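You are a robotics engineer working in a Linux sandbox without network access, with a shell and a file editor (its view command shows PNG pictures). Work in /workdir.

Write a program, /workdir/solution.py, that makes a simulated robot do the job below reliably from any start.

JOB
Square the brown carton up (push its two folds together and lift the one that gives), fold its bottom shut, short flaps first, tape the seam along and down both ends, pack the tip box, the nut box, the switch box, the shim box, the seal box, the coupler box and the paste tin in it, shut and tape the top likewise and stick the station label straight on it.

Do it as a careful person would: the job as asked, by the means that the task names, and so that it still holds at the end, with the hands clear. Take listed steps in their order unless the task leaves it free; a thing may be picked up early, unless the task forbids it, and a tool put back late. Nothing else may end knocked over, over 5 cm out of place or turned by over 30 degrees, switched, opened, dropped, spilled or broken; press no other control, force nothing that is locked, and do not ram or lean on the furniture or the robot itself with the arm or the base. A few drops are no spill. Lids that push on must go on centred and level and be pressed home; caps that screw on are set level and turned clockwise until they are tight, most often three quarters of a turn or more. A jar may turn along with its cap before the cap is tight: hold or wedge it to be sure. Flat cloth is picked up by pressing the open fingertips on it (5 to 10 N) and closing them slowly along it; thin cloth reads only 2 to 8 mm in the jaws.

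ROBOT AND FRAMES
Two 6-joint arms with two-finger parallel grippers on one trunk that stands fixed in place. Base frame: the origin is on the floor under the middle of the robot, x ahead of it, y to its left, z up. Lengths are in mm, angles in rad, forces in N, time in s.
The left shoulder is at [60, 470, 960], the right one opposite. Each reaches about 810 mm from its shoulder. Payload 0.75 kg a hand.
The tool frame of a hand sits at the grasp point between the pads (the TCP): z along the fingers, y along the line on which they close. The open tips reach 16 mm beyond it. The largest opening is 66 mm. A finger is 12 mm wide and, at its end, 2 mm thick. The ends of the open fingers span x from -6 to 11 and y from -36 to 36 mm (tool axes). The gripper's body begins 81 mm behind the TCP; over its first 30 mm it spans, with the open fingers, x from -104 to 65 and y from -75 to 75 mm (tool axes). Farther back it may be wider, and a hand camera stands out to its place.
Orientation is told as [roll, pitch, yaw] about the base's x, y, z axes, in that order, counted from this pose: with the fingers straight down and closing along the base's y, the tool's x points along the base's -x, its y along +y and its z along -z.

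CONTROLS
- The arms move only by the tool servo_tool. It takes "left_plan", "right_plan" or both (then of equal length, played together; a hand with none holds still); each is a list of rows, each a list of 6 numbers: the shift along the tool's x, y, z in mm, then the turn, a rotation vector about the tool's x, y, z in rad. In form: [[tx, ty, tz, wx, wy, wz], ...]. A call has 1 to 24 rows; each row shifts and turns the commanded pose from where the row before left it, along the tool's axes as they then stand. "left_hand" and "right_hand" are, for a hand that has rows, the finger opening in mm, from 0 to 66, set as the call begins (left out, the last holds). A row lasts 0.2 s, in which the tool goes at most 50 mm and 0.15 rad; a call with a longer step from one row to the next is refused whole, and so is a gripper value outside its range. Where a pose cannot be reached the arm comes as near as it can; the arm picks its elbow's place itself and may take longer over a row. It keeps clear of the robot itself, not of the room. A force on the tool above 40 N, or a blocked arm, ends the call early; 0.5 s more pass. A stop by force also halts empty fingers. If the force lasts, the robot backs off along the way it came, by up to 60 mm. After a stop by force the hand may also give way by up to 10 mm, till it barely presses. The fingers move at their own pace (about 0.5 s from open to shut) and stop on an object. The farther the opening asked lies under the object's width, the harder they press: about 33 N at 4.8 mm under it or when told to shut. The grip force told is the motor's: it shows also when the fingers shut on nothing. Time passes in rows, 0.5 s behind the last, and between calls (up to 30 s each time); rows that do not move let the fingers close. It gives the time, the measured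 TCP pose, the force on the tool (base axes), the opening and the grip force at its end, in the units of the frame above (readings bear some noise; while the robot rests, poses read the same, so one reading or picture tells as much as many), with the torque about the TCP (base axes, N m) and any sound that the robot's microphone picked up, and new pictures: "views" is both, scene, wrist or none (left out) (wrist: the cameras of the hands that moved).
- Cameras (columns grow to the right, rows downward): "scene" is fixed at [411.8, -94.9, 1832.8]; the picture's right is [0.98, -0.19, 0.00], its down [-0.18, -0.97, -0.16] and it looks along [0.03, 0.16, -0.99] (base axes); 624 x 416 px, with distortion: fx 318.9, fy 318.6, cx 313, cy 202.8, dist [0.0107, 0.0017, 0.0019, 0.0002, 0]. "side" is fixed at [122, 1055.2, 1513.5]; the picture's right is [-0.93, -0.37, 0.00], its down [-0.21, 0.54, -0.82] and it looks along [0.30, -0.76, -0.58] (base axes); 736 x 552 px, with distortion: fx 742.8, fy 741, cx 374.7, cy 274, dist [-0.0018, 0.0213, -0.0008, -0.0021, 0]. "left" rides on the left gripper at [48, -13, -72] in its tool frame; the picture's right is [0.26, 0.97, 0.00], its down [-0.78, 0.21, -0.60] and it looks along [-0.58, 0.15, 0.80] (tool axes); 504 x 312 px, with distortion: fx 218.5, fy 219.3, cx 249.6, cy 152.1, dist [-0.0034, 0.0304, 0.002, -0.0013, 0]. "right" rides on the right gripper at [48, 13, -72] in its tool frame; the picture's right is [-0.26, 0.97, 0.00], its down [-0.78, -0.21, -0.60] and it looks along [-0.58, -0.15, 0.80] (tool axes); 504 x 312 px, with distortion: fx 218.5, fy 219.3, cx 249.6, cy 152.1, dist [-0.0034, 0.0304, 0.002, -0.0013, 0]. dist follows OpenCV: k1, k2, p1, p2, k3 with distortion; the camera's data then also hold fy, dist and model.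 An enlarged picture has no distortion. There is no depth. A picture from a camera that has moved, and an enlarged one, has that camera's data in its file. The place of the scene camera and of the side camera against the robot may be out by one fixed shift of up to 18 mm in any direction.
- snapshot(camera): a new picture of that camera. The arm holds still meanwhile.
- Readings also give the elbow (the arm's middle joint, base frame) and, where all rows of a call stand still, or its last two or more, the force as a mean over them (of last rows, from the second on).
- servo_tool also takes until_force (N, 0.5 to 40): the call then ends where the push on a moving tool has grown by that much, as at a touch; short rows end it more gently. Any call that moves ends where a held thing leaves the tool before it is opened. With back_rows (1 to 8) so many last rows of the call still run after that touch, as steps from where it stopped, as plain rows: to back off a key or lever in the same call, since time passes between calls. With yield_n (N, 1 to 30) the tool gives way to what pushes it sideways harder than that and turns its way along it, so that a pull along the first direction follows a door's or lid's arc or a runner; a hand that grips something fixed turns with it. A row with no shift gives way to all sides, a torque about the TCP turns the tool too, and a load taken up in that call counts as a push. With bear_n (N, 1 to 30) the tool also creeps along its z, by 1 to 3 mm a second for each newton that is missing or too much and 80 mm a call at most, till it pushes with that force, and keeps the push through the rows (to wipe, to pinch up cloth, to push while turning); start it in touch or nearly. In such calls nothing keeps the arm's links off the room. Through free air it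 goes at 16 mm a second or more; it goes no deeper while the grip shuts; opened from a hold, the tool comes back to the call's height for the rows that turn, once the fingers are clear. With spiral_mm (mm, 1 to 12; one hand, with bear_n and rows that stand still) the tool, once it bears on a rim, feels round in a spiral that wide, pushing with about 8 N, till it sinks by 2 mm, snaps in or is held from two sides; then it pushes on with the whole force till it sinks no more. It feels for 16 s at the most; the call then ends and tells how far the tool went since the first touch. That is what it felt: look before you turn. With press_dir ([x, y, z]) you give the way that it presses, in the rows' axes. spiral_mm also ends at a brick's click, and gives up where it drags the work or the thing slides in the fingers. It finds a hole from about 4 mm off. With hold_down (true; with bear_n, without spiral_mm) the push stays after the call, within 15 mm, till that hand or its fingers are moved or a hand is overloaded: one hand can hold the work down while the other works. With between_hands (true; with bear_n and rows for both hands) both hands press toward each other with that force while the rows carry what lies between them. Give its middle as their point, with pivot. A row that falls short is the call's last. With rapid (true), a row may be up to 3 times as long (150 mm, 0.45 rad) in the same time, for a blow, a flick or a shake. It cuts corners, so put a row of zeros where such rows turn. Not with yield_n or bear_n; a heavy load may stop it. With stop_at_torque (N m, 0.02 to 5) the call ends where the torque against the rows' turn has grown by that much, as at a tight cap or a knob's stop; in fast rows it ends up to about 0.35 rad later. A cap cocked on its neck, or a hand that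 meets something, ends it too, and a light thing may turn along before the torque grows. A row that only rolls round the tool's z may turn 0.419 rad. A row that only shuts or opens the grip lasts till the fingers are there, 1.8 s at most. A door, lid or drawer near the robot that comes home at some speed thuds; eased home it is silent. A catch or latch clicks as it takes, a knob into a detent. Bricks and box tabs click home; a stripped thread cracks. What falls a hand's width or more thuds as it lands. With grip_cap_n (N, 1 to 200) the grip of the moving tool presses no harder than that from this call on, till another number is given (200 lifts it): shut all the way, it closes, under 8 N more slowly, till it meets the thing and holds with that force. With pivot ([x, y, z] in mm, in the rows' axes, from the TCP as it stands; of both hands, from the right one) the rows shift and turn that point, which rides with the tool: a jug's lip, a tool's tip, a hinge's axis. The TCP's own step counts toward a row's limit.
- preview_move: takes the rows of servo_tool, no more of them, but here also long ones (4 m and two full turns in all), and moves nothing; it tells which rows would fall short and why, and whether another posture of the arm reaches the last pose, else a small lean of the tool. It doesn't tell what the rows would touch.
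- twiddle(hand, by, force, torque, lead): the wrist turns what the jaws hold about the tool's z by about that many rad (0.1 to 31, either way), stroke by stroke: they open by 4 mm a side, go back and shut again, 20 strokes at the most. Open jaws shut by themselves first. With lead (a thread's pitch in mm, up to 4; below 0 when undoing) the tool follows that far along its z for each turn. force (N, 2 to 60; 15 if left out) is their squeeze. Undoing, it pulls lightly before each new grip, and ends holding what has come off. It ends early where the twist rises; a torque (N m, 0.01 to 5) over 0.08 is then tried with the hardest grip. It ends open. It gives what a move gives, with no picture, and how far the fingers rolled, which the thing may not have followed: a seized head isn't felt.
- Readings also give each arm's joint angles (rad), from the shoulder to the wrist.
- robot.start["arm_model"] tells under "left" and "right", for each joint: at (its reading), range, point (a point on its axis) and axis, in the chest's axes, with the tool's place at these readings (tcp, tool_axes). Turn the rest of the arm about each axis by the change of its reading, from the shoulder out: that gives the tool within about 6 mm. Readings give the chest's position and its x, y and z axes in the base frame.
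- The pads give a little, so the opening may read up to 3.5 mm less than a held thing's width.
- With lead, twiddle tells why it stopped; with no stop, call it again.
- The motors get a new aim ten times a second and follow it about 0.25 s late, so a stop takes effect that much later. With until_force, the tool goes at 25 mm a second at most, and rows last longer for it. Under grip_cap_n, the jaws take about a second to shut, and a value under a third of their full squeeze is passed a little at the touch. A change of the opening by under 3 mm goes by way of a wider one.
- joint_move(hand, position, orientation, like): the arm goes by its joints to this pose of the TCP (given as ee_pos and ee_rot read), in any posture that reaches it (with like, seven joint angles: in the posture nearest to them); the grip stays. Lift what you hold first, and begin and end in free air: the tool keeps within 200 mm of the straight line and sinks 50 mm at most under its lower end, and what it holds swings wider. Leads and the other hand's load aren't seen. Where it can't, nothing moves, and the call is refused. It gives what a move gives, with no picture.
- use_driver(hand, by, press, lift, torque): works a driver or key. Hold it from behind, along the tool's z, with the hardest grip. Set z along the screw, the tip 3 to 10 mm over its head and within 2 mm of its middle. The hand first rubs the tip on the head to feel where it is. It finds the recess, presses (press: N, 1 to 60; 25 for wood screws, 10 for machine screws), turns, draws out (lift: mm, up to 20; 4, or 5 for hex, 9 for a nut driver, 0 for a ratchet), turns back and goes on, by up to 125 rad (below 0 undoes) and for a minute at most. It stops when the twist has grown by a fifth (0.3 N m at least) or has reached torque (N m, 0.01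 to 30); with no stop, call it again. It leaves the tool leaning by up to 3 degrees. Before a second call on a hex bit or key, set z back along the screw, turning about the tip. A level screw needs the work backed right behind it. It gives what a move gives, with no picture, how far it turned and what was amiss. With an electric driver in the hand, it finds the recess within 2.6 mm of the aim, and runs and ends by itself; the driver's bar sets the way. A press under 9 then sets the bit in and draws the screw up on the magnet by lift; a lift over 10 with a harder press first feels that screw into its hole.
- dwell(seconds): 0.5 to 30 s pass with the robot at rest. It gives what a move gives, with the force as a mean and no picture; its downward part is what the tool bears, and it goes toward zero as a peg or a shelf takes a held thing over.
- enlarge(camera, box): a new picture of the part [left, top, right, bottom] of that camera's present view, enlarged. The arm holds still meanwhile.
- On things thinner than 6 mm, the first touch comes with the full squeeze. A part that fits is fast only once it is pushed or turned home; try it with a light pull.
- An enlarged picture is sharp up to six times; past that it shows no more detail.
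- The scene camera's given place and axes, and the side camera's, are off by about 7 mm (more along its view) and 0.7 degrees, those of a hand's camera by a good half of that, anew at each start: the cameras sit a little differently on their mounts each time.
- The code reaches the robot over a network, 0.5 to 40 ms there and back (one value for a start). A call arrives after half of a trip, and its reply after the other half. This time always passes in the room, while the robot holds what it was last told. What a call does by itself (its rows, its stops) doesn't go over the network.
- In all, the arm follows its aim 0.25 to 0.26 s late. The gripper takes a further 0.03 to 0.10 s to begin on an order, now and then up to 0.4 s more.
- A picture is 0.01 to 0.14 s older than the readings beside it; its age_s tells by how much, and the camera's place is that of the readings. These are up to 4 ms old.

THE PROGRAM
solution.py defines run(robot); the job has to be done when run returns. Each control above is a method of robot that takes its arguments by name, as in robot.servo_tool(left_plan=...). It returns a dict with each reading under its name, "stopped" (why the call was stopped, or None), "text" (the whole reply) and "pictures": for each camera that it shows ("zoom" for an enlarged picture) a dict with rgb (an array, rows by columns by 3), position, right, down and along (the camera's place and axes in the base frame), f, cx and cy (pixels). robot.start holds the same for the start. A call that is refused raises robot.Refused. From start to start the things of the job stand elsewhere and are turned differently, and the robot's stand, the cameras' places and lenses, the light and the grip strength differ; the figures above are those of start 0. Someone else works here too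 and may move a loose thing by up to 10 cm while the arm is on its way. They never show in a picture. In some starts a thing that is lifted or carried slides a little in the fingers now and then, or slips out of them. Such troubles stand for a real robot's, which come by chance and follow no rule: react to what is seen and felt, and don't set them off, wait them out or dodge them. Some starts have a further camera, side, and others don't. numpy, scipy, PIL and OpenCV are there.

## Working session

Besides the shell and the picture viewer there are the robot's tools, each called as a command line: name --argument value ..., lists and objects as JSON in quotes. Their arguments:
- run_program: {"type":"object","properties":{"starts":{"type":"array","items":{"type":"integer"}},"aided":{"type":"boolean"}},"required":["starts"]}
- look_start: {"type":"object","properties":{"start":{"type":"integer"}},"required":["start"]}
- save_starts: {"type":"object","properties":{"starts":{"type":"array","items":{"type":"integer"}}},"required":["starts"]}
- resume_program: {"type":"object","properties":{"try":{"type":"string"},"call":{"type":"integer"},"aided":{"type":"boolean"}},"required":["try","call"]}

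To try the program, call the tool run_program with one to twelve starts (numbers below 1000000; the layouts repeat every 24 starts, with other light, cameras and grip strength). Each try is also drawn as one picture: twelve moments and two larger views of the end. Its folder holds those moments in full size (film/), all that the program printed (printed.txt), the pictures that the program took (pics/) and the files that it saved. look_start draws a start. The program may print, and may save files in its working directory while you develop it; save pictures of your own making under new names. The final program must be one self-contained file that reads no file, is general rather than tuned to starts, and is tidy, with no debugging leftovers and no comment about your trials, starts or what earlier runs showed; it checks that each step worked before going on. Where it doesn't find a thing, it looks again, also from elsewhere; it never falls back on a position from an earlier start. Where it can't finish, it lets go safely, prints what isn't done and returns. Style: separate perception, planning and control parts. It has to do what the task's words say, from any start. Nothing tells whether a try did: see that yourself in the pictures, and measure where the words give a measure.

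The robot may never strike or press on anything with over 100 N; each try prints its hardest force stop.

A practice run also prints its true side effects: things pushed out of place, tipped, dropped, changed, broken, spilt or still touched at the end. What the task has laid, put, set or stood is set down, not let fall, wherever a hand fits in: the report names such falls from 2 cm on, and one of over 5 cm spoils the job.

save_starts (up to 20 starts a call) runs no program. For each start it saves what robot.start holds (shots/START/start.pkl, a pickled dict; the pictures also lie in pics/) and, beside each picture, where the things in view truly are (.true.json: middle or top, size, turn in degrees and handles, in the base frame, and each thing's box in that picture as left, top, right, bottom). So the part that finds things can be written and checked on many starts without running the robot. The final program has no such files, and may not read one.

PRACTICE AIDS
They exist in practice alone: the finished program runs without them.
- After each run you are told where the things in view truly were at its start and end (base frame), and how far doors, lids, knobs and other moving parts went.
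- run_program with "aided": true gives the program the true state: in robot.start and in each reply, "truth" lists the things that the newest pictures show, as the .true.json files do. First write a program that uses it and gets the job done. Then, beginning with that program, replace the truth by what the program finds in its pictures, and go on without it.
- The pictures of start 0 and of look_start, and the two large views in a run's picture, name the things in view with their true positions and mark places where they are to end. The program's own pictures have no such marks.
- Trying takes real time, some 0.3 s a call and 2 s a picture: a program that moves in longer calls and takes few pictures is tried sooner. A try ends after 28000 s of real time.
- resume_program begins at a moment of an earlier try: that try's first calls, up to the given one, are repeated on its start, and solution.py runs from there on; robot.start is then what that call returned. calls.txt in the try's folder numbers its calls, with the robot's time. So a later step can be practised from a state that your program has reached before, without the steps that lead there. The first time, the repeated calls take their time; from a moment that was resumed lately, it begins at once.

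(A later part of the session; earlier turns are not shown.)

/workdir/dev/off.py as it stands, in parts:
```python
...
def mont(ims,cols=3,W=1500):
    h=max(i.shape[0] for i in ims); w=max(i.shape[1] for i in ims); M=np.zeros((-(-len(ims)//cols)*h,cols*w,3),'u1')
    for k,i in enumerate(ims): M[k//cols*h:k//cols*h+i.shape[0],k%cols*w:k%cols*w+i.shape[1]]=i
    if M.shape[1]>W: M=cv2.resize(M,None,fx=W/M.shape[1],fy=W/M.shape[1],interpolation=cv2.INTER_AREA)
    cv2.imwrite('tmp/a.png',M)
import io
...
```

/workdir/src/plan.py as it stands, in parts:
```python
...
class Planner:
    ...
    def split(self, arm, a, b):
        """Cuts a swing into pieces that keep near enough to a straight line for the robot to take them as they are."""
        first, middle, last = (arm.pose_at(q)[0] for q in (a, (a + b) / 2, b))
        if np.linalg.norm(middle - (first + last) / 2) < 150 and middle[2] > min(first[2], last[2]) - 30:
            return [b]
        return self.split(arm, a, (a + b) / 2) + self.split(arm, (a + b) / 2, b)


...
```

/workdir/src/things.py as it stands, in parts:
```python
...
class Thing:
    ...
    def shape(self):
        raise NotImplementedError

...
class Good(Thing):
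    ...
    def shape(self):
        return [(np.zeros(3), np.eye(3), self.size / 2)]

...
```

run_program --starts '[13,0,1,5,7,10]' --aided true

```text
start 13: the program ran to its end; ended at 130 s after 101 calls; force stops 0; side effects: none; picture: runs/050_start13/film.png
truly, at the start (base frame, mm): brown carton middle [413.0, 105.0, 742.0], turned -90.0 degrees; tip box middle [298.0, 305.0, 756.0], turned -87.0 degrees; brown carton inside top [368.0, 105.0, 828.0], turned -90.0 degrees; nut box middle [298.0, 410.0, 758.0], turned -94.0 degrees; switch box middle [378.0, 305.0, 754.0], turned -92.0 degrees; shim box middle [378.0, 410.0, 751.0], turned -85.0 degrees; seal box middle [458.0, 305.0, 755.0], turned -88.0 degrees; coupler box middle [458.0, 410.0, 755.0], turned -93.0 degrees; paste tin middle [538.0, 330.0, 757.0], turned -90.0 degrees; station label middle [403.0, -445.0, 815.0], turned -90.0 degrees; brown carton back bottom flap middle [319.0, -65.0, 752.0], turned to 0.0 degrees (shut 90.0, open 0.0); brown carton front bottom flap middle [319.0, 105.0, 742.0], turned to 0.0 degrees (shut 90.0, open 0.0); brown carton left bottom flap middle [323.0, 140.0, 749.0], turned to 0.0 degrees (shut 90.0, open 0.0); brown carton back wall middle [413.0, -65.0, 752.0], turned to 178.0 degrees (shut 90.0, open 0.0); brown carton left wall middle [413.0, 140.0, 749.0], turned to 2.0 degrees (shut 90.0, open 0.0); brown carton back top flap middle [507.0, -65.0, 752.0], turned to 0.0 degrees (shut 90.0, open 0.0)
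truly, at the end (base frame, mm): brown carton middle [414.0, 111.0, 742.0], turned -92.0 degrees; tip box middle [298.0, 305.0, 756.0], turned -87.0 degrees; brown carton inside top [369.0, 113.0, 828.0], turned -92.0 degrees; nut box middle [298.0, 410.0, 758.0], turned -94.0 degrees; switch box middle [378.0, 305.0, 754.0], turned -92.0 degrees; shim box middle [378.0, 410.0, 751.0], turned -85.0 degrees; seal box middle [458.0, 305.0, 755.0], turned -88.0 degrees; coupler box middle [458.0, 410.0, 755.0], turned -93.0 degrees; paste tin middle [538.0, 330.0, 757.0], turned -90.0 degrees; station label middle [403.0, -445.0, 815.0], turned -90.0 degrees; brown carton back wall middle [409.0, -44.0, 814.0], turned to 156.2 degrees (shut 90.0, open 0.0); brown carton back bottom flap middle [315.0, -41.0, 814.0], turned to 0.0 degrees (shut 90.0, open 0.0); brown carton back top flap middle [503.0, -48.0, 814.0], turned to 0.0 degrees (shut 90.0, open 0.0); brown carton right wall middle [407.0, -88.0, 776.0], turned to 23.8 degrees (shut 90.0, open 0.0); brown carton right bottom flap middle [317.0, -84.0, 776.0], turned to -0.0 degrees (shut 90.0, open 0.0); brown carton left wall middle [415.0, 154.0, 780.0], turned to 23.8 degrees (shut 90.0, open 0.0)
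truly, parts that move: brown carton back bottom flap turns from 90 (shut) to 0 (open) degrees: 0 at the start, 0 to 0 on the way, 0 at the end; brown carton front bottom flap turns from 90 (shut) to 0 (open) degrees: 0 at the start, 0 to 0 on the way, 0 at the end; brown carton left bottom flap turns from 90 (shut) to 0 (open) degrees: 0 at the start, 0 to 0 on the way, 0 at the end; brown carton back wall turns from 90 (shut) to 0 (open) degrees: 178 at the start, 93.3 to 178 on the way, 156.2 at the end; brown carton left wall turns from 90 (shut) to 0 (open) degrees: 2 at the start, 2 to 86.7 on the way, 23.8 at the end; brown carton back top flap turns from 90 (shut) to 0 (open) degrees: 0 at the start, 0 to 0 on the way, 0 at the end; brown carton left top flap turns from 90 (shut) to 0 (open) degrees: 0 at the start, 0 to 0 on the way, 0 at the end; brown carton front top flap turns from 90 (shut) to 0 (open) degrees: 0 at the start, 0 to 0 on the way, 0 at the end
FAIL 1 squaring the carton up Failed('the carton did not stay open') line ['square:1424'] call 99

start 0: the program ran to its end; ended at 295 s after 195 calls; force stops 0; side effects: spares back bottom is still touched; spares front bottom is still touched; picture: runs/050_start0/film.png
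truly, at the start (base frame, mm): brown carton middle [417.0, 128.0, 742.0], turned -85.0 degrees; tip box middle [384.0, 328.0, 756.0], turned -64.0 degrees; brown carton inside top [372.0, 125.0, 828.0], turned -85.0 degrees; nut box middle [384.0, 428.0, 758.0], turned -70.0 degrees; switch box middle [450.0, 334.0, 754.0], turned -89.0 degrees; shim box middle [479.0, 428.0, 751.0], turned -85.0 degrees; seal box middle [545.0, 310.0, 755.0], turned -95.0 degrees; coupler box middle [551.0, 404.0, 755.0], turned -109.0 degrees; paste tin middle [641.0, 255.0, 757.0], turned -64.0 degrees; station label middle [633.0, -436.0, 815.0], turned -86.0 degrees; brown carton back bottom flap middle [337.0, -49.0, 752.0], turned to 0.0 degrees (shut 90.0, open 0.0); brown carton front bottom flap middle [323.0, 120.0, 742.0], turned to 0.0 degrees (shut 90.0, open 0.0); brown carton left bottom flap middle [324.0, 156.0, 749.0], turned to 0.0 degrees (shut 90.0, open 0.0); brown carton back wall middle [431.0, -41.0, 752.0], turned to 178.0 degrees (shut 90.0, open 0.0); brown carton left wall middle [414.0, 163.0, 749.0], turned to 2.0 degrees (shut 90.0, open 0.0); brown carton back top flap middle [524.0, -33.0, 752.0], turned to 0.0 degrees (shut 90.0, open 0.0)
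truly, at the end (base frame, mm): brown carton middle [392.0, -144.0, 876.0], turned -33.0 degrees; tip box middle [368.0, 302.0, 756.0], turned -65.0 degrees; brown carton inside top [440.0, -71.0, 921.0], turned -33.0 degrees; nut box middle [384.0, 428.0, 758.0], turned -70.0 degrees; switch box middle [450.0, 334.0, 754.0], turned -89.0 degrees; shim box middle [479.0, 428.0, 751.0], turned -85.0 degrees; seal box middle [545.0, 310.0, 755.0], turned -95.0 degrees; coupler box middle [551.0, 404.0, 755.0], turned -109.0 degrees; paste tin middle [641.0, 255.0, 757.0], turned -64.0 degrees; station label middle [633.0, -436.0, 815.0], turned -86.0 degrees; brown carton left bottom flap middle [375.0, -29.0, 923.0], turned to 89.7 degrees (shut 90.0, open 0.0); brown carton front bottom flap middle [416.0, -108.0, 928.0], turned to 89.3 degrees (shut 90.0, open 0.0); brown carton left wall middle [339.0, -5.0, 876.0], turned to 89.1 degrees (shut 90.0, open 0.0); brown carton back bottom flap middle [466.0, -36.0, 928.0], turned to 89.2 degrees (shut 90.0, open 0.0); red tape gun middle [591.0, -294.0, 769.0], turned 9.0 degrees; brown carton back wall middle [490.0, 0.0, 876.0], turned to 90.9 degrees (shut 90.0, open 0.0)
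truly, parts that move: brown carton back bottom flap turns from 90 (shut) to 0 (open) degrees: 0 at the start, 0 to 90.3 on the way, 89.2 at the end; brown carton front bottom flap turns from 90 (shut) to 0 (open) degrees: 0 at the start, 0 to 90.3 on the way, 89.3 at the end; brown carton left bottom flap turns from 90 (shut) to 0 (open) degrees: 0 at the start, 0 to 133.7 on the way, 89.7 at the end; brown carton back wall turns from 90 (shut) to 0 (open) degrees: 178 at the start, 45 to 178 on the way, 90.9 at the end; brown carton left wall turns from 90 (shut) to 0 (open) degrees: 2 at the start, 2 to 135 on the way, 89.1 at the end; brown carton back top flap turns from 90 (shut) to 0 (open) degrees: 0 at the start, 0 to 0 on the way, 0 at the end; brown carton left top flap turns from 90 (shut) to 0 (open) degrees: 0 at the start, 0 to 0 on the way, -0 at the end; brown carton front top flap turns from 90 (shut) to 0 (open) degrees: 0 at the start, 0 to 0 on the way, 0 at the end
FAIL 6 fetching the tape gun Failed('a move ended early (stopped in row 7 (right hand): the held thing left the tool; the commanded pose is now the measured one)') line ['fetch_gun:1555', 'lift_gun:1552', 'go:336'] call 193

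start 1: the program ran to its end; ended at 11 s after 13 calls; force stops 0; side effects: none; picture: runs/050_start1/film.png
truly, at the start (base frame, mm): brown carton middle [452.0, 100.0, 742.0], turned -91.0 degrees; tip box middle [288.0, 334.0, 756.0], turned -100.0 degrees; brown carton inside top [407.0, 100.0, 828.0], turned -91.0 degrees; nut box middle [279.0, 430.0, 758.0], turned -86.0 degrees; switch box middle [383.0, 351.0, 754.0], turned -70.0 degrees; shim box middle [388.0, 443.0, 751.0], turned -87.0 degrees; seal box middle [487.0, 292.0, 755.0], turned -53.0 degrees; coupler box middle [464.0, 432.0, 755.0], turned -69.0 degrees; paste tin middle [563.0, 382.0, 757.0], turned -63.0 degrees; station label middle [332.0, -458.0, 815.0], turned -126.0 degrees; brown carton back bottom flap middle [356.0, -69.0, 752.0], turned to 0.0 degrees (shut 90.0, open 0.0); brown carton front bottom flap middle [358.0, 101.0, 742.0], turned to 0.0 degrees (shut 90.0, open 0.0); brown carton right bottom flap middle [359.0, -104.0, 745.0], turned to -0.0 degrees (shut 90.0, open 0.0); brown carton left bottom flap middle [362.0, 136.0, 749.0], turned to 0.0 degrees (shut 90.0, open 0.0); brown carton back wall middle [450.0, -70.0, 752.0], turned to 178.0 degrees (shut 90.0, open 0.0); brown carton right wall middle [449.0, -105.0, 745.0], turned to 2.0 degrees (shut 90.0, open 0.0)
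truly, at the end (base frame, mm): brown carton middle [452.0, 100.0, 742.0], turned -91.0 degrees; tip box middle [288.0, 334.0, 756.0], turned -100.0 degrees; brown carton inside top [407.0, 100.0, 828.0], turned -91.0 degrees; nut box middle [279.0, 430.0, 758.0], turned -86.0 degrees; switch box middle [383.0, 351.0, 754.0], turned -70.0 degrees; shim box middle [388.0, 443.0, 751.0], turned -87.0 degrees; seal box middle [487.0, 292.0, 755.0], turned -53.0 degrees; coupler box middle [464.0, 432.0, 755.0], turned -69.0 degrees; paste tin middle [563.0, 382.0, 757.0], turned -63.0 degrees; station label middle [332.0, -458.0, 815.0], turned -126.0 degrees; red tape gun middle [422.0, -289.0, 769.0], turned -9.0 degrees; brown carton right bottom flap middle [359.0, -104.0, 745.0], turned to -0.0 degrees (shut 90.0, open 0.0); brown carton back bottom flap middle [356.0, -69.0, 752.0], turned to 0.0 degrees (shut 90.0, open 0.0); label feeder middle [353.0, -474.0, 777.0], turned -126.0 degrees; brown carton right wall middle [449.0, -105.0, 745.0], turned to 2.0 degrees (shut 90.0, open 0.0); brown carton back wall middle [450.0, -70.0, 752.0], turned to 178.0 degrees (shut 90.0, open 0.0)
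truly, parts that move: brown carton back bottom flap turns from 90 (shut) to 0 (open) degrees: 0 at the start, 0 to 0 on the way, 0 at the end; brown carton front bottom flap turns from 90 (shut) to 0 (open) degrees: 0 at the start, 0 to 0 on the way, 0 at the end; brown carton right bottom flap turns from 90 (shut) to 0 (open) degrees: -0 at the start, -0 to -0 on the way, -0 at the end; brown carton left bottom flap turns from 90 (shut) to 0 (open) degrees: 0 at the start, 0 to 0 on the way, 0 at the end; brown carton back wall turns from 90 (shut) to 0 (open) degrees: 178 at the start, 178 to 178 on the way, 178 at the end; brown carton right wall turns from 90 (shut) to 0 (open) degrees: 2 at the start, 2 to 2 on the way, 2 at the end
FAIL 0 finding the things TypeError("unsupported operand type(s) for /: 'float' and 'NoneType'") line ['survey:1340', 'find:1322', 'loc:1817'] call 11

start 5: the program ran to its end; ended at 666 s after 415 calls; force stops 1, the hardest at 40 N; side effects: spares left top is still touched; spares right top is still touched; spares front top is still touched; picture: runs/050_start5/film.png
truly, at the start (base frame, mm): brown carton middle [354.0, 113.0, 742.0], turned -69.0 degrees; tip box middle [288.0, 299.0, 756.0], turned -112.0 degrees; brown carton inside top [312.0, 97.0, 828.0], turned -69.0 degrees; nut box middle [286.0, 424.0, 758.0], turned -112.0 degrees; switch box middle [375.0, 306.0, 754.0], turned -68.0 degrees; shim box middle [398.0, 400.0, 751.0], turned -88.0 degrees; seal box middle [469.0, 326.0, 755.0], turned -81.0 degrees; coupler box middle [493.0, 426.0, 755.0], turned -119.0 degrees; paste tin middle [551.0, 311.0, 757.0], turned -91.0 degrees; station label middle [328.0, -451.0,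 815.0], turned -120.0 degrees; brown carton back bottom flap middle [327.0, -79.0, 752.0], turned to 0.0 degrees (shut 90.0, open 0.0); brown carton front bottom flap middle [266.0, 79.0, 742.0], turned to 0.0 degrees (shut 90.0, open 0.0); brown carton left bottom flap middle [257.0, 113.0, 749.0], turned to 0.0 degrees (shut 90.0, open 0.0); brown carton back wall middle [414.0, -46.0, 752.0], turned to 178.0 degrees (shut 90.0, open 0.0); brown carton left wall middle [341.0, 146.0, 749.0], turned to 2.0 degrees (shut 90.0, open 0.0); brown carton back top flap middle [502.0, -12.0, 752.0], turned to 0.0 degrees (shut 90.0, open 0.0)
truly, at the end (base frame, mm): brown carton middle [467.0, 56.0, 792.0], turned -93.0 degrees; tip box middle [432.0, 132.0, 763.0], turned -92.0 degrees; brown carton inside top [381.0, 60.0, 748.0], turned -93.0 degrees; nut box middle [369.0, 136.0, 765.0], turned -94.0 degrees; switch box middle [322.0, 61.0, 759.0], turned 88.0 degrees; shim box middle [379.0, 57.0, 754.0], turned 87.0 degrees; seal box middle [327.0, -17.0, 762.0], turned -88.0 degrees; coupler box middle [438.0, 56.0, 758.0], turned -91.0 degrees; paste tin middle [401.0, -17.0, 764.0], turned -73.0 degrees; station label middle [328.0, -451.0, 815.0], turned -120.0 degrees; brown carton right top flap middle [375.0, -31.0, 812.0], turned to 129.1 degrees (shut 90.0, open 0.0); brown carton left top flap middle [387.0, 136.0, 833.0], turned to 98.1 degrees (shut 90.0, open 0.0); brown carton right wall middle [374.0, -64.0, 792.0], turned to 87.8 degrees (shut 90.0, open 0.0); brown carton right bottom flap middle [375.0, -21.0, 745.0], turned to 89.7 degrees (shut 90.0, open 0.0); brown carton left wall middle [387.0, 179.0, 792.0], turned to 87.8 degrees (shut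 90.0, open 0.0); brown carton back bottom flap middle [337.0, 57.0, 742.0], turned to 90.0 degrees (shut 90.0, open 0.0)
truly, parts that move: brown carton back bottom flap turns from 90 (shut) to 0 (open) degrees: 0 at the start, -1.3 to 90.3 on the way, 90 at the end; brown carton front bottom flap turns from 90 (shut) to 0 (open) degrees: 0 at the start, 0 to 90.3 on the way, 90 at the end; brown carton left bottom flap turns from 90 (shut) to 0 (open) degrees: 0 at the start, 0 to 133 on the way, 89.7 at the end; brown carton back wall turns from 90 (shut) to 0 (open) degrees: 178 at the start, 45 to 178 on the way, 92.2 at the end; brown carton left wall turns from 90 (shut) to 0 (open) degrees: 2 at the start, 2 to 135 on the way, 87.8 at the end; brown carton back top flap turns from 90 (shut) to 0 (open) degrees: 0 at the start, 0 to 1.2 on the way, 0.8 at the end; brown carton left top flap turns from 90 (shut) to 0 (open) degrees: 0 at the start, 0 to 98.1 on the way, 98.1 at the end; brown carton front top flap turns from 90 (shut) to 0 (open) degrees: 0 at the start, 0 to 1.5 on the way, 0.5 at the end
FAIL 18 folding the short top flaps Failed('a move ended early (stopped in row 11 (left hand): the force on the tool passed its limit at 40 N (the readings are from after the stop); the  line ['fold_short_flaps:1491', 'move:1488', 'mv:1834'] call 413

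start 7: the program ran to its end; ended at 833 s after 507 calls; force stops 0; side effects: none; picture: runs/050_start7/film.png
truly, at the start (base frame, mm): tip box middle [295.0, 316.0, 756.0], turned -87.0 degrees; brown carton inside top [299.0, 101.0, 828.0], turned -76.0 degrees; nut box middle [309.0, 432.0, 758.0], turned -92.0 degrees; switch box middle [391.0, 309.0, 754.0], turned -102.0 degrees; shim box middle [377.0, 441.0, 751.0], turned -86.0 degrees; seal box middle [482.0, 294.0, 755.0], turned -95.0 degrees; coupler box middle [467.0, 407.0, 755.0], turned -86.0 degrees; paste tin middle [565.0, 326.0, 757.0], turned -58.0 degrees; station label middle [365.0, -486.0, 815.0], turned -106.0 degrees; brown carton back wall middle [383.0, -53.0, 752.0], turned to 178.0 degrees (shut 90.0, open 0.0); brown carton back bottom flap middle [292.0, -76.0, 752.0], turned to 0.0 degrees (shut 90.0, open 0.0); brown carton right wall middle [392.0, -88.0, 745.0], turned to 2.0 degrees (shut 90.0, open 0.0); brown carton back top flap middle [474.0, -31.0, 752.0], turned to 0.0 degrees (shut 90.0, open 0.0); brown carton right bottom flap middle [304.0, -109.0, 745.0], turned to -0.0 degrees (shut 90.0, open 0.0); brown carton right top flap middle [479.0, -66.0, 745.0], turned to -0.0 degrees (shut 90.0, open 0.0); brown carton front bottom flap middle [252.0, 89.0, 742.0], turned to 0.0 degrees (shut 90.0, open 0.0)
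truly, at the end (base frame, mm): brown carton middle [436.0, 20.0, 792.0], turned -39.0 degrees; tip box middle [352.0, 37.0, 763.0], turned 141.0 degrees; nut box middle [314.0, -13.0, 765.0], turned 141.0 degrees; switch box middle [344.0, -99.0, 759.0], turned -37.0 degrees; shim box middle [379.0, -49.0, 754.0], turned 141.0 degrees; seal box middle [415.0, -137.0, 762.0], turned -33.0 degrees; coupler box middle [415.0, -7.0, 758.0], turned 142.0 degrees; paste tin middle [451.0, -75.0, 764.0], turned 10.0 degrees; station label middle [365.0, -486.0, 815.0], turned -106.0 degrees; red tape gun middle [452.0, -320.0, 769.0], turned 7.0 degrees; label feeder middle [390.0, -494.0, 777.0], turned -106.0 degrees; brown carton right wall middle [477.0, -126.0, 792.0], turned to 88.2 degrees (shut 90.0, open 0.0); brown carton right top flap middle [443.0, -100.0, 839.0], turned to 90.0 degrees (shut 90.0, open 0.0); brown carton back wall middle [330.0, -118.0, 792.0], turned to 91.8 degrees (shut 90.0, open 0.0); brown carton back top flap middle [357.0, -84.0, 843.0], turned to 90.1 degrees (shut 90.0, open 0.0); brown carton right bottom flap middle [443.0, -100.0, 745.0], turned to 89.8 degrees (shut 90.0, open 0.0)
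truly, parts that move: brown carton back wall turns from 90 (shut) to 0 (open) degrees: 178 at the start, 45 to 178 on the way, 91.8 at the end; brown carton back bottom flap turns from 90 (shut) to 0 (open) degrees: 0 at the start, -1.3 to 90.3 on the way, 90 at the end; brown carton right wall turns from 90 (shut) to 0 (open) degrees: 2 at the start, 2 to 135 on the way, 88.2 at the end; brown carton back top flap turns from 90 (shut) to 0 (open) degrees: 0 at the start, 0 to 90.3 on the way, 90.1 at the end; brown carton right bottom flap turns from 90 (shut) to 0 (open) degrees: -0 at the start, -0 to 132.5 on the way, 89.8 at the end; brown carton right top flap turns from 90 (shut) to 0 (open) degrees: -0 at the start, -0 to 131.4 on the way, 90 at the end; brown carton front bottom flap turns from 90 (shut) to 0 (open) degrees: 0 at the start, 0 to 90.3 on the way, 90 at the end; brown carton left top flap turns from 90 (shut) to 0 (open) degrees: 0 at the start, 0 to 129.7 on the way, 90 at the end
OK t=833 real=1352

start 10: the program ran to its end; ended at 380 s after 237 calls; force stops 0; side effects: spares gun is still touched; picture: runs/050_start10/film.png
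truly, at the start (base frame, mm): brown carton middle [407.0, 118.0, 742.0], turned -98.0 degrees; tip box middle [308.0, 338.0, 756.0], turned -92.0 degrees; brown carton inside top [363.0, 124.0, 828.0], turned -98.0 degrees; nut box middle [302.0, 427.0, 758.0], turned -98.0 degrees; switch box middle [394.0, 311.0, 754.0], turned -86.0 degrees; shim box middle [378.0, 424.0, 751.0], turned -83.0 degrees; seal box middle [458.0, 305.0, 755.0], turned -88.0 degrees; coupler box middle [482.0, 445.0, 755.0], turned -105.0 degrees; paste tin middle [525.0, 332.0, 757.0], turned -84.0 degrees; station label middle [328.0, -471.0, 815.0], turned -122.0 degrees; brown carton back bottom flap middle [290.0, -37.0, 752.0], turned to 0.0 degrees (shut 90.0, open 0.0); brown carton front bottom flap middle [314.0, 131.0, 742.0], turned to 0.0 degrees (shut 90.0, open 0.0); brown carton back wall middle [383.0, -50.0, 752.0], turned to 178.0 degrees (shut 90.0, open 0.0); brown carton left bottom flap middle [322.0, 165.0, 749.0], turned to 0.0 degrees (shut 90.0, open 0.0); brown carton left wall middle [412.0, 153.0, 749.0], turned to 2.0 degrees (shut 90.0, open 0.0); brown carton back top flap middle [476.0, -63.0, 752.0], turned to 0.0 degrees (shut 90.0, open 0.0)
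truly, at the end (base frame, mm): brown carton middle [369.0, -154.0, 876.0], turned -30.0 degrees; tip box middle [308.0, 338.0, 756.0], turned -92.0 degrees; brown carton inside top [413.0, -79.0, 921.0], turned -30.0 degrees; nut box middle [302.0, 427.0, 758.0], turned -98.0 degrees; switch box middle [394.0, 311.0, 754.0], turned -86.0 degrees; shim box middle [378.0, 424.0, 751.0], turned -83.0 degrees; seal box middle [458.0, 305.0, 755.0], turned -88.0 degrees; coupler box middle [482.0, 445.0, 755.0], turned -105.0 degrees; paste tin middle [525.0, 332.0, 757.0], turned -84.0 degrees; station label middle [328.0, -471.0, 815.0], turned -122.0 degrees; red tape gun middle [300.0, -344.0, 962.0], turned -22.0 degrees; brown carton front bottom flap middle [391.0, -117.0, 927.0], turned to 90.2 degrees (shut 90.0, open 0.0); label feeder middle [350.0, -484.0, 777.0], turned -122.0 degrees; brown carton front top flap middle [370.0, -154.0, 783.0], turned to 1.3 degrees (shut 90.0, open 0.0); brown carton right bottom flap middle [484.0, -119.0, 923.0], turned to 90.0 degrees (shut 90.0, open 0.0); brown carton left bottom flap middle [347.0, -42.0, 923.0], turned to 90.0 degrees (shut 90.0, open 0.0)
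truly, parts that move: brown carton back bottom flap turns from 90 (shut) to 0 (open) degrees: 0 at the start, 0 to 90.3 on the way, 90.3 at the end; brown carton front bottom flap turns from 90 (shut) to 0 (open) degrees: 0 at the start, 0 to 90.3 on the way, 90.2 at the end; brown carton back wall turns from 90 (shut) to 0 (open) degrees: 178 at the start, 45 to 178 on the way, 91.7 at the end; brown carton left bottom flap turns from 90 (shut) to 0 (open) degrees: 0 at the start, 0 to 131.2 on the way, 90 at the end; brown carton left wall turns from 90 (shut) to 0 (open) degrees: 2 at the start, 2 to 135 on the way, 88.3 at the end; brown carton back top flap turns from 90 (shut) to 0 (open) degrees: 0 at the start, 0 to 0 on the way, 0 at the end; brown carton left top flap turns from 90 (shut) to 0 (open) degrees: 0 at the start, 0 to 0 on the way, -0 at the end; brown carton front top flap turns from 90 (shut) to 0 (open) degrees: 0 at the start, 0 to 1.3 on the way, 1.3 at the end
FAIL 8 putting the tape gun back Failed('the right hand has no room to work') line ['return_gun:1606', 'approach:1290', 'plan:1285'] call 235
```

```bash
cd /workdir; cat > vv <<'E'
#!/usr/bin/env python3
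# vv cols globs : montage of files
import sys,glob,cv2,numpy as np
c,*ns=sys.argv[1:]; c=int(c); W=1500//c; H=W*2//3
fs=[f for n in ns for f in sorted(glob.glob(n))]
M=np.zeros((-(-len(fs)//c)*H,c*W,3),'u1')
for k,f in enumerate(fs):
    i=cv2.imread(f); s=min(W/i.shape[1],H/i.shape[0]); i=cv2.resize(i,(int(i.shape[1]*s),int(i.shape[0]*s)),interpolation=cv2.INTER_AREA); cv2.putText(i,f.split('start')[-1][:-4],(3,14),0,0.5,(0,255,255),1); M[k//c*H:k//c*H+i.shape[0],k%c*W:k%c*W+i.shape[1]]=i
cv2.imwrite('tmp/a.png',M)
E
chmod +x vv; ls runs/050*/v*; ./vv 4 'runs/050*/v*.jpg'
```

```text
runs/050_start5/v251_scene.jpg
runs/050_start5/v252_side.jpg
runs/050_start5/v401_scene.jpg
runs/050_start5/v402_side.jpg
runs/050_start7/v234_scene.jpg
runs/050_start7/v235_side.jpg
runs/050_start7/v385_scene.jpg
runs/050_start7/v386_side.jpg
runs/050_start7/v502_scene.jpg
runs/050_start7/v503_side.jpg
```

View /workdir/tmp/a.png

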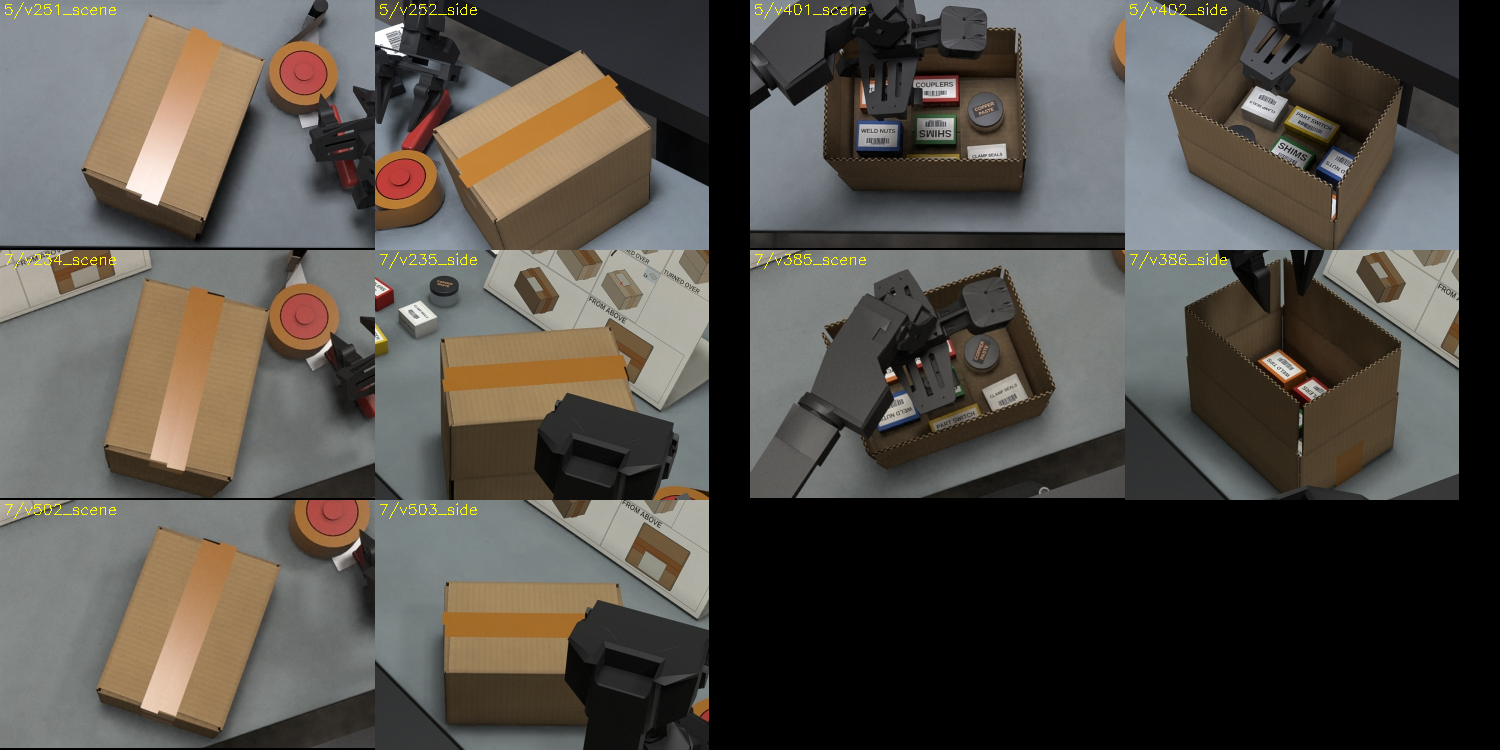

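```bash
cd /workdir && python3 - <<'E'
import cv2,numpy as np
ims=[cv2.imread(f'runs/050_start{f}.jpg') for f in('5/v251_scene','7/v234_scene','7/v502_scene','7/v386_side')]
ims=[(255*(cv2.resize(i,(750,int(750*i.shape[0]/i.shape[1])))/255)**0.7).astype('u1') for i in ims]
ims=[np.pad(i,((0,570-i.shape[0]),(0,0),(0,0))) for i in ims]
cv2.imwrite('tmp/a.png',np.vstack([np.hstack(ims[:2]),np.hstack(ims[2:])]))
E
grep -n "STEP" runs/050_start7/dev.txt | cut -d: -f2 | tr '\n' ' '; ./dl 050_start7 195 230 | grep -v "mv [rl]\|plan"
```

```text
[0 0s] STEP 0 finding the things [81 90s] STEP 1 squaring the carton up [103 137s] STEP 2 standing it on its top [120 169s] STEP 3 folding the short bottom flaps [137 202s] STEP 4 turning the carton to the tape gun [151 222s] STEP 5 folding the long bottom flaps [184 278s] STEP 6 fetching the tape gun [195 302s] STEP 7 taping the bottom [223 357s] STEP 8 putting the tape gun back [237 379s] STEP 9 sliding the carton back [254 406s] STEP 10 turning it over [272 443s] STEP 11 packing the tip box [295 476s] STEP 12 packing the nut box [310 499s] STEP 13 packing the seal box [325 522s] STEP 14 packing the paste tin [341 545s] STEP 15 packing the switch box [356 568s] STEP 16 packing the coupler box [371 592s] STEP 17 packing the shim box [388 617s] STEP 18 folding the short top flaps [404 649s] STEP 19 turning the carton to the tape gun [420 678s] STEP 20 folding the long top flaps [454 735s] STEP 21 fetching the tape gun [465 757s] STEP 22 taping the top [493 812s] STEP 23 putting the tape gun back [195 302s] STEP 7 taping the bottom
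[196 302s] hold True 0.42 32 [-176.4 34.5 0 34.2] true [-175.8 35.5 -1.6] 34.6 roller err [1.1 3.1 -4.1]
[197 304s] roller [-133.2 0.6 -60.1] tilt -1 cant 0.8 skew 1.7 hold [-175.6 34.7 -2.1] 34.4 Fw 0.7
[198 305s] roller [-133.1 1.7 -61.6] tilt 2 cant 0.1 skew -1.9 hold [-174.5 34.5 -1.8] 34.7 Fw 5.5
[199 308s] !! ['heard: rip']
[199 308s] roller [-131.5 -2.5 -13.9] tilt 7 cant 0.7 skew -1.8 hold [-175.8 34.7 -1.9] 34.5 Fw 5.5
[200 309s] roller [-133.3 0.2 19.6] tilt 9 cant -1.1 skew 0.5 hold [-176.2 34.6 -2.3] 34.9 Fw 0.8
[201 311s] !! ['heard: rip']
[201 311s] roller [-111.4 0.2 11.5] tilt 12 cant -1.0 skew 0.5 hold [-176.5 35 -1.7] 34.8 Fw 0.8
[202 312s] roller [-110.8 0.2 10.6] tilt 12 cant -1.0 skew 0.5 hold [-177 35.4 -2] 35.1 Fw 0.8
[203 314s] roller [-110.4 0.2 10.6] tilt 12 cant 0.8 skew 2.0 hold [-176.6 34.1 -1.8] 35.0 Fw 0.3
[204 317s] !! ['heard: rip, rip']
[204 317s] roller [8.1 2.9 11.5] tilt 0 cant 0.0 skew 1.1 hold [-176.3 35.6 -2.3] 35.2 Fw 1.6
[212 333s] !! ['heard: rip, rip']
[212 333s] roller [72.6 2.5 9.9] tilt 22 cant 0.1 skew 0.3 hold [-176.6 35.3 -3.1] 35.1 Fw 1.2
[213 336s] !! ['heard: rip']
[213 336s] roller [115.8 1 9.6] tilt 35 cant 0.0 skew 0.7 hold [-176.6 35.8 -3.3] 34.9 Fw 2.0
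[214 337s] roller [140.3 3.4 2.8] tilt 40 cant 0.0 skew 0.4 hold [-176.3 36.1 -3.5] 34.9 Fw 1.1
[215 339s] roller [138.4 3.4 -18.3] tilt 44 cant 0.0 skew 1.1 hold [-176.9 36.2 -3.1] 34.8 Fw 0.7
[216 340s] roller [137.9 2.4 -25.1] tilt 41 cant -1.0 skew 2.9 hold [-177.1 36.7 -3.9] 34.8 Fw -3.7
[217 342s] !! ['heard: snap, rip, snap']
[217 342s] roller [138.7 1.9 -68.7] tilt 41 cant -1.1 skew 2.1 hold [-177.7 36.3 -3.3] 34.5 Fw -4.5
[218 344s] roller [171.1 2.1 -69.9] tilt 38 cant 0.1 skew 0.6 hold [-177.9 36.7 -3.6] 34.4 Fw 0.8
[219 347s] roller [223.4 0.3 35.9] tilt 6 cant -1.0 skew 0.4 hold [-178.4 36.5 -2.9] 34.6 Fw 0.4
[222 356s] roller [-155 2.3 -50.6] tilt -2 cant 0.9 skew 1.5 hold [-177.8 34.5 -1.9] 34.8 Fw 0.3
[223 357s] STEP 8 putting the tape gun back
[225 364s] roller [193.2 -312.9 -75.9] tilt -34 cant 32.1 skew 46.4 hold [-179.1 35.3 -4.1] 33.7 Fw 0.0
[228 367s] swing right [0.38, 0.37, 1.99, 0.01, 1.39, -2.46] [0.43, 0.11, 2.28, -1.31, 0.97, -1.37] (1,) True
[229 370s] swing right [0.43, 0.1, 2.29, -1.3, 0.96, -1.38] [0.49, 0.16, 2.58, -2.62, 0.54, 0.29] (1,) True
[230 371s] roller [298.3 -137.3 -144.7] tilt -81 cant 56.9 skew 5.5 hold [-180.1 35.4 -3.5] 31.4 Fw 0.5
```

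View /workdir/tmp/a.png

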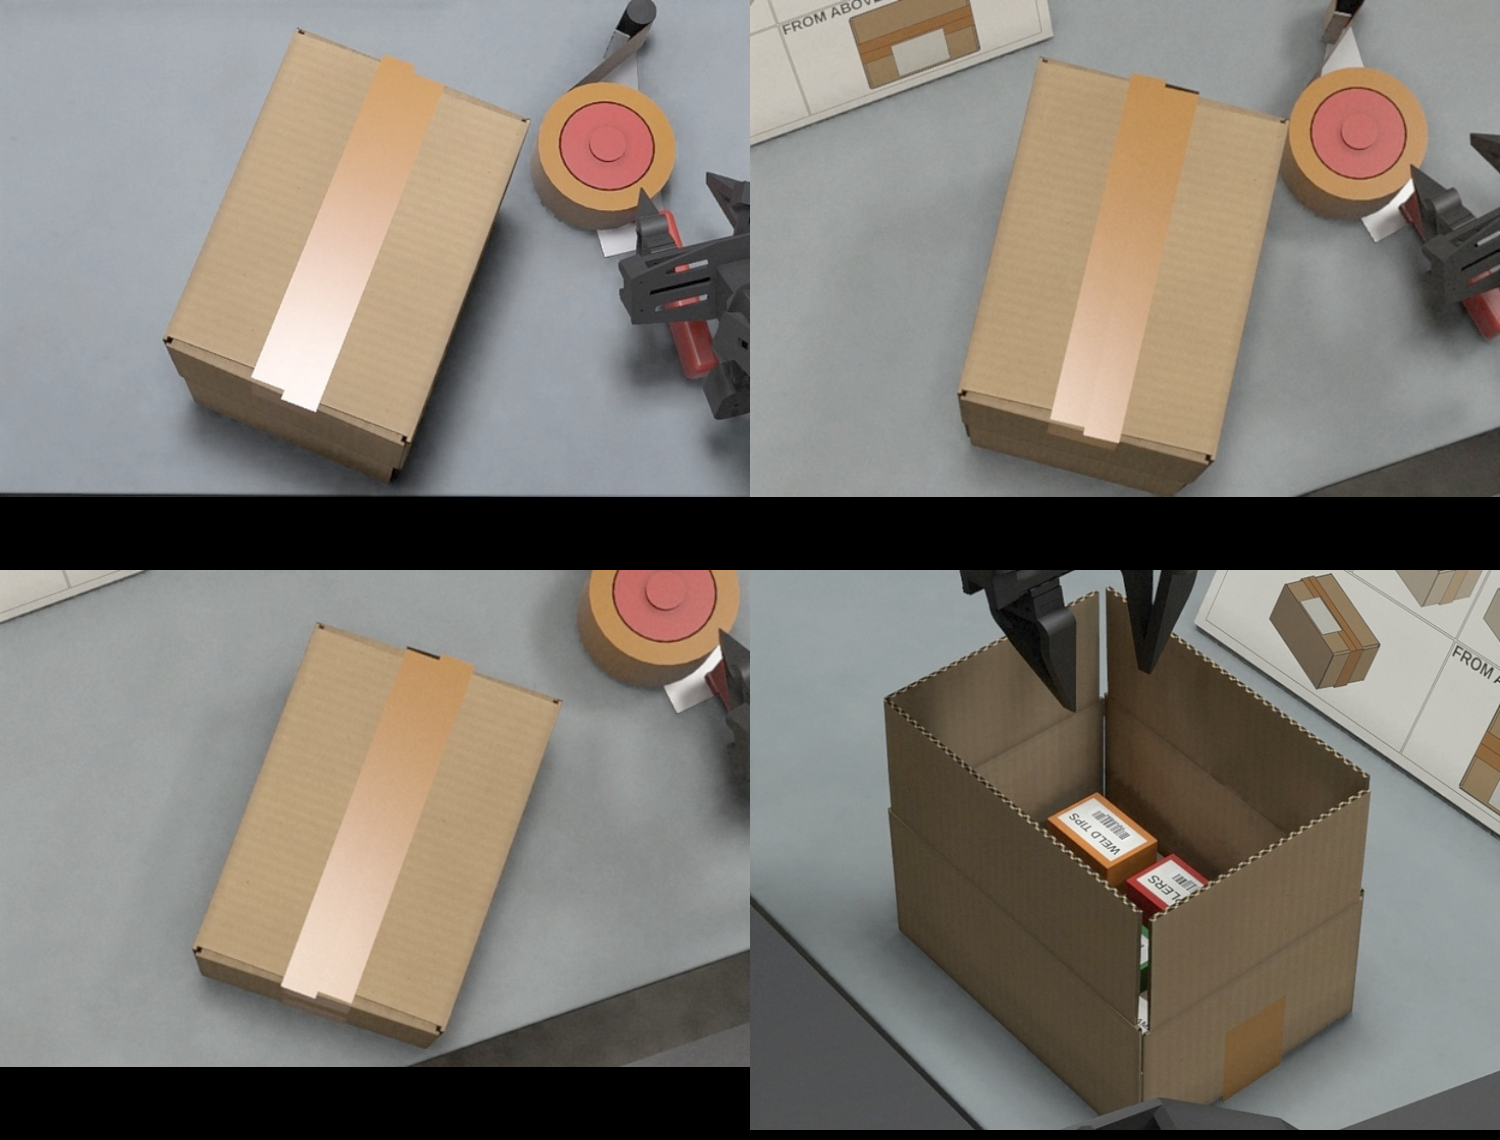

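```bash
cd /workdir && ./dl 050_start13 80 101 200 | grep -v "^ \|Trace"; echo; ./dl 050_start7 81 103 200 | grep "mv\|see"; ./dl 050_start1 0 20 | grep see
```

```text
[81 87s] mv r [345 -557 1072] give [-1 0 -2] F [-1 0 2] g62 C [413 20 90 2 90 0 0 0 _ _]
[83 89s] see carton True 1.00 164 [410 21.4 89.8 2 90 0 0 0 0 0] ERR [-3 1.4 0.2 0 0.1 0.5 _ 0 _ _]
[84 92s] mv l [408 237 758] give [-3 -1 -2] F [-1 1 3] g0 r [391 -162 812] give [-1 2 0] F [2 0 4] g62 C [413 20 90 2 90 0 _ 0 _ _]
[85 94s] mv l [411 236 742] give [0 -1 1] F [-4 2 4] g0 r [391 -162 750] give [0 1 5] F [-3 -3 14] g62 C [413 20 90 2 90 1 _ 0 _ _]
[86 96s] mv r [389 -165 757] give [-2 -1 -1] F [2 2 -6] g62 C [413 20 90 2 90 1 _ 0 _ _]
[87 97s] mv r [391 -154 758] give [0 -2 -1] F [-6 -5 2] g62 C [413 21 90 2 90 1 _ 0 _ _]
[88 99s] mv l [411 235 741] give [0 -3 0] F [-1 16 5] g0 r [389 -151 758] give [-2 0 -2] F [-2 -16 5] g64 C [414 21 89 2 90 0 _ 0 _ _]
[89 100s] mv r [386 -150 778] give [-5 -1 -5] F [7 -12 -5] g65 C [413 22 89 9 90 10 _ 0 _ _]
[90 102s] mv l [411 236 741] give [0 -2 0] F [1 9 5] g0 r [388 -132 843] give [-4 -2 0] F [3 -6 -2] g63 C [414 32 89 30 90 40 _ 0 _ _]
[91 105s] mv l [408 206 741] give [-3 -1 -2] F [-5 5 3] g0 r [387 -36 936] give [-5 6 3] F [-6 -7 2] g62 C [413 67 89 86 90 84 _ 0 _ _]
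[92 106s] mv r [387 -36 937] give [-5 6 3] F [-1 -3 4] g62 C [413 68 89 87 90 85 _ 0 _ _]
[93 109s] mv l [411 349 901] give [0 1 1] F [1 0 -6] g0 C [411 33 88 24 90 32 _ _ 0 _]
[94 112s] mv r [388 101 880] give [-4 -1 -6] F [-6 -10 1] g62 C [411 33 88 24 90 32 _ 0 _ _]
[96 126s] mv r [390 -20 928] give [-2 -1 -7] F [8 8 -3] g62 C [411 33 88 24 90 31 _ _ 0 _]
[97 128s] mv r [392 -75 992] give [1 0 0] F [8 6 -1] g62 C [411 33 88 24 90 32 _ _ 0 _]
[99 128s] see carton False 0.40 56 [412 63.4 89.8 84 90 0 0 0 0 0] ERR [0.7 30 1.7 60.2 0.1 50.1 _ _ 0 _]
<run_path>.Failed: the carton did not stay open


[82 91s] mv l [342 561 1067] give [-2 0 -5] F [-3 0 -4] g0 C 0
[84 94s] mv r [346 -557 1070] give [-1 0 -2] F [-1 -1 1] g62 C [363 29 104 2 90 0 0 0 _ _]
[86 96s] see carton True 0.95 173 [362.4 29.6 104 2 90 0 0 0 0 0] ERR [0.6 0.4 0.2 0 0.1 0.5 _ 0 _ _]
[87 99s] mv l [292 235 759] give [-1 0 -1] F [1 0 2] g0 r [408 -149 812] give [0 1 1] F [2 2 4] g62 C [363 29 104 2 90 0 _ _ _ 0]
[88 101s] mv l [293 234 740] give [1 -1 -1] F [-2 3 4] g0 r [406 -151 748] give [-1 -1 4] F [-8 -6 15] g62 C [363 29 104 2 90 0 _ _ _ 0]
[89 102s] mv r [407 -151 756] give [0 -1 -1] F [5 4 -5] g62 C [363 29 104 2 90 0 _ _ _ 0]
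[90 103s] mv r [406 -140 757] give [2 -1 -1] F [-6 -5 4] g62 C [363 29 104 2 90 0 _ _ _ 0]
[91 105s] mv l [291 234 740] give [-1 -1 -1] F [0 10 5] g0 r [403 -136 757] give [-1 2 -2] F [1 -17 5] g64 C [360 31 104 2 90 0 _ _ _ 0]
[92 106s] mv r [399 -134 779] give [-5 1 -3] F [12 -10 -4] g64 C [358 32 104 9 90 11 _ _ _ 0]
[93 108s] mv l [290 234 740] give [-3 -1 -1] F [-1 7 5] g0 r [397 -117 843] give [-2 0 0] F [4 -7 -1] g63 C [356 42 104 30 90 40 _ _ _ 0]
[94 112s] mv l [299 204 742] give [-1 -1 -1] F [-3 5 3] g0 r [371 -25 936] give [-6 7 2] F [-3 -6 3] g62 C [348 76 104 87 90 85 _ 0 0 _]
[95 113s] mv r [371 -24 936] give [-6 8 3] F [0 0 6] g62 C [348 76 104 88 90 85 _ 0 0 _]
[96 115s] mv l [267 342 899] give [1 0 -1] F [1 -2 -5] g0 C [347 76 104 86 90 82 _ _ 0 0]
[97 118s] mv r [346 106 889] give [3 -1 3] F [-6 -11 6] g62 C [336 142 102 135 90 57 _ _ 0 0]
[99 132s] mv r [373 -8 936] give [1 1 1] F [6 7 3] g61 C [346 79 102 95 90 82 _ _ 0 0]
[100 134s] mv r [387 -62 992] give [1 2 0] F [1 3 -6] g62 C [347 75 102 93 90 82 _ _ 0 0]
[102 134s] see carton True 0.81 137 [346.4 82.2 101.9 89.6 90.4 0.4 6 0.9 -2.2 0.3] ERR [0.3 6.9 0.1 -3.3 0.3 0.2 _ _ -2.2 0.3]
[5 6s] see carton True 1.00 149 [457.5 29.9 89.8 2 90 0 0 0 0 0] ERR None
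[7 6s] see tape gun False 0.58 45 [620 -340 0] ERR [65.8 23.4 9]
[9 6s] see tape gun False 0.58 45 [620 -340 0] ERR [65.8 23.4 9]
```

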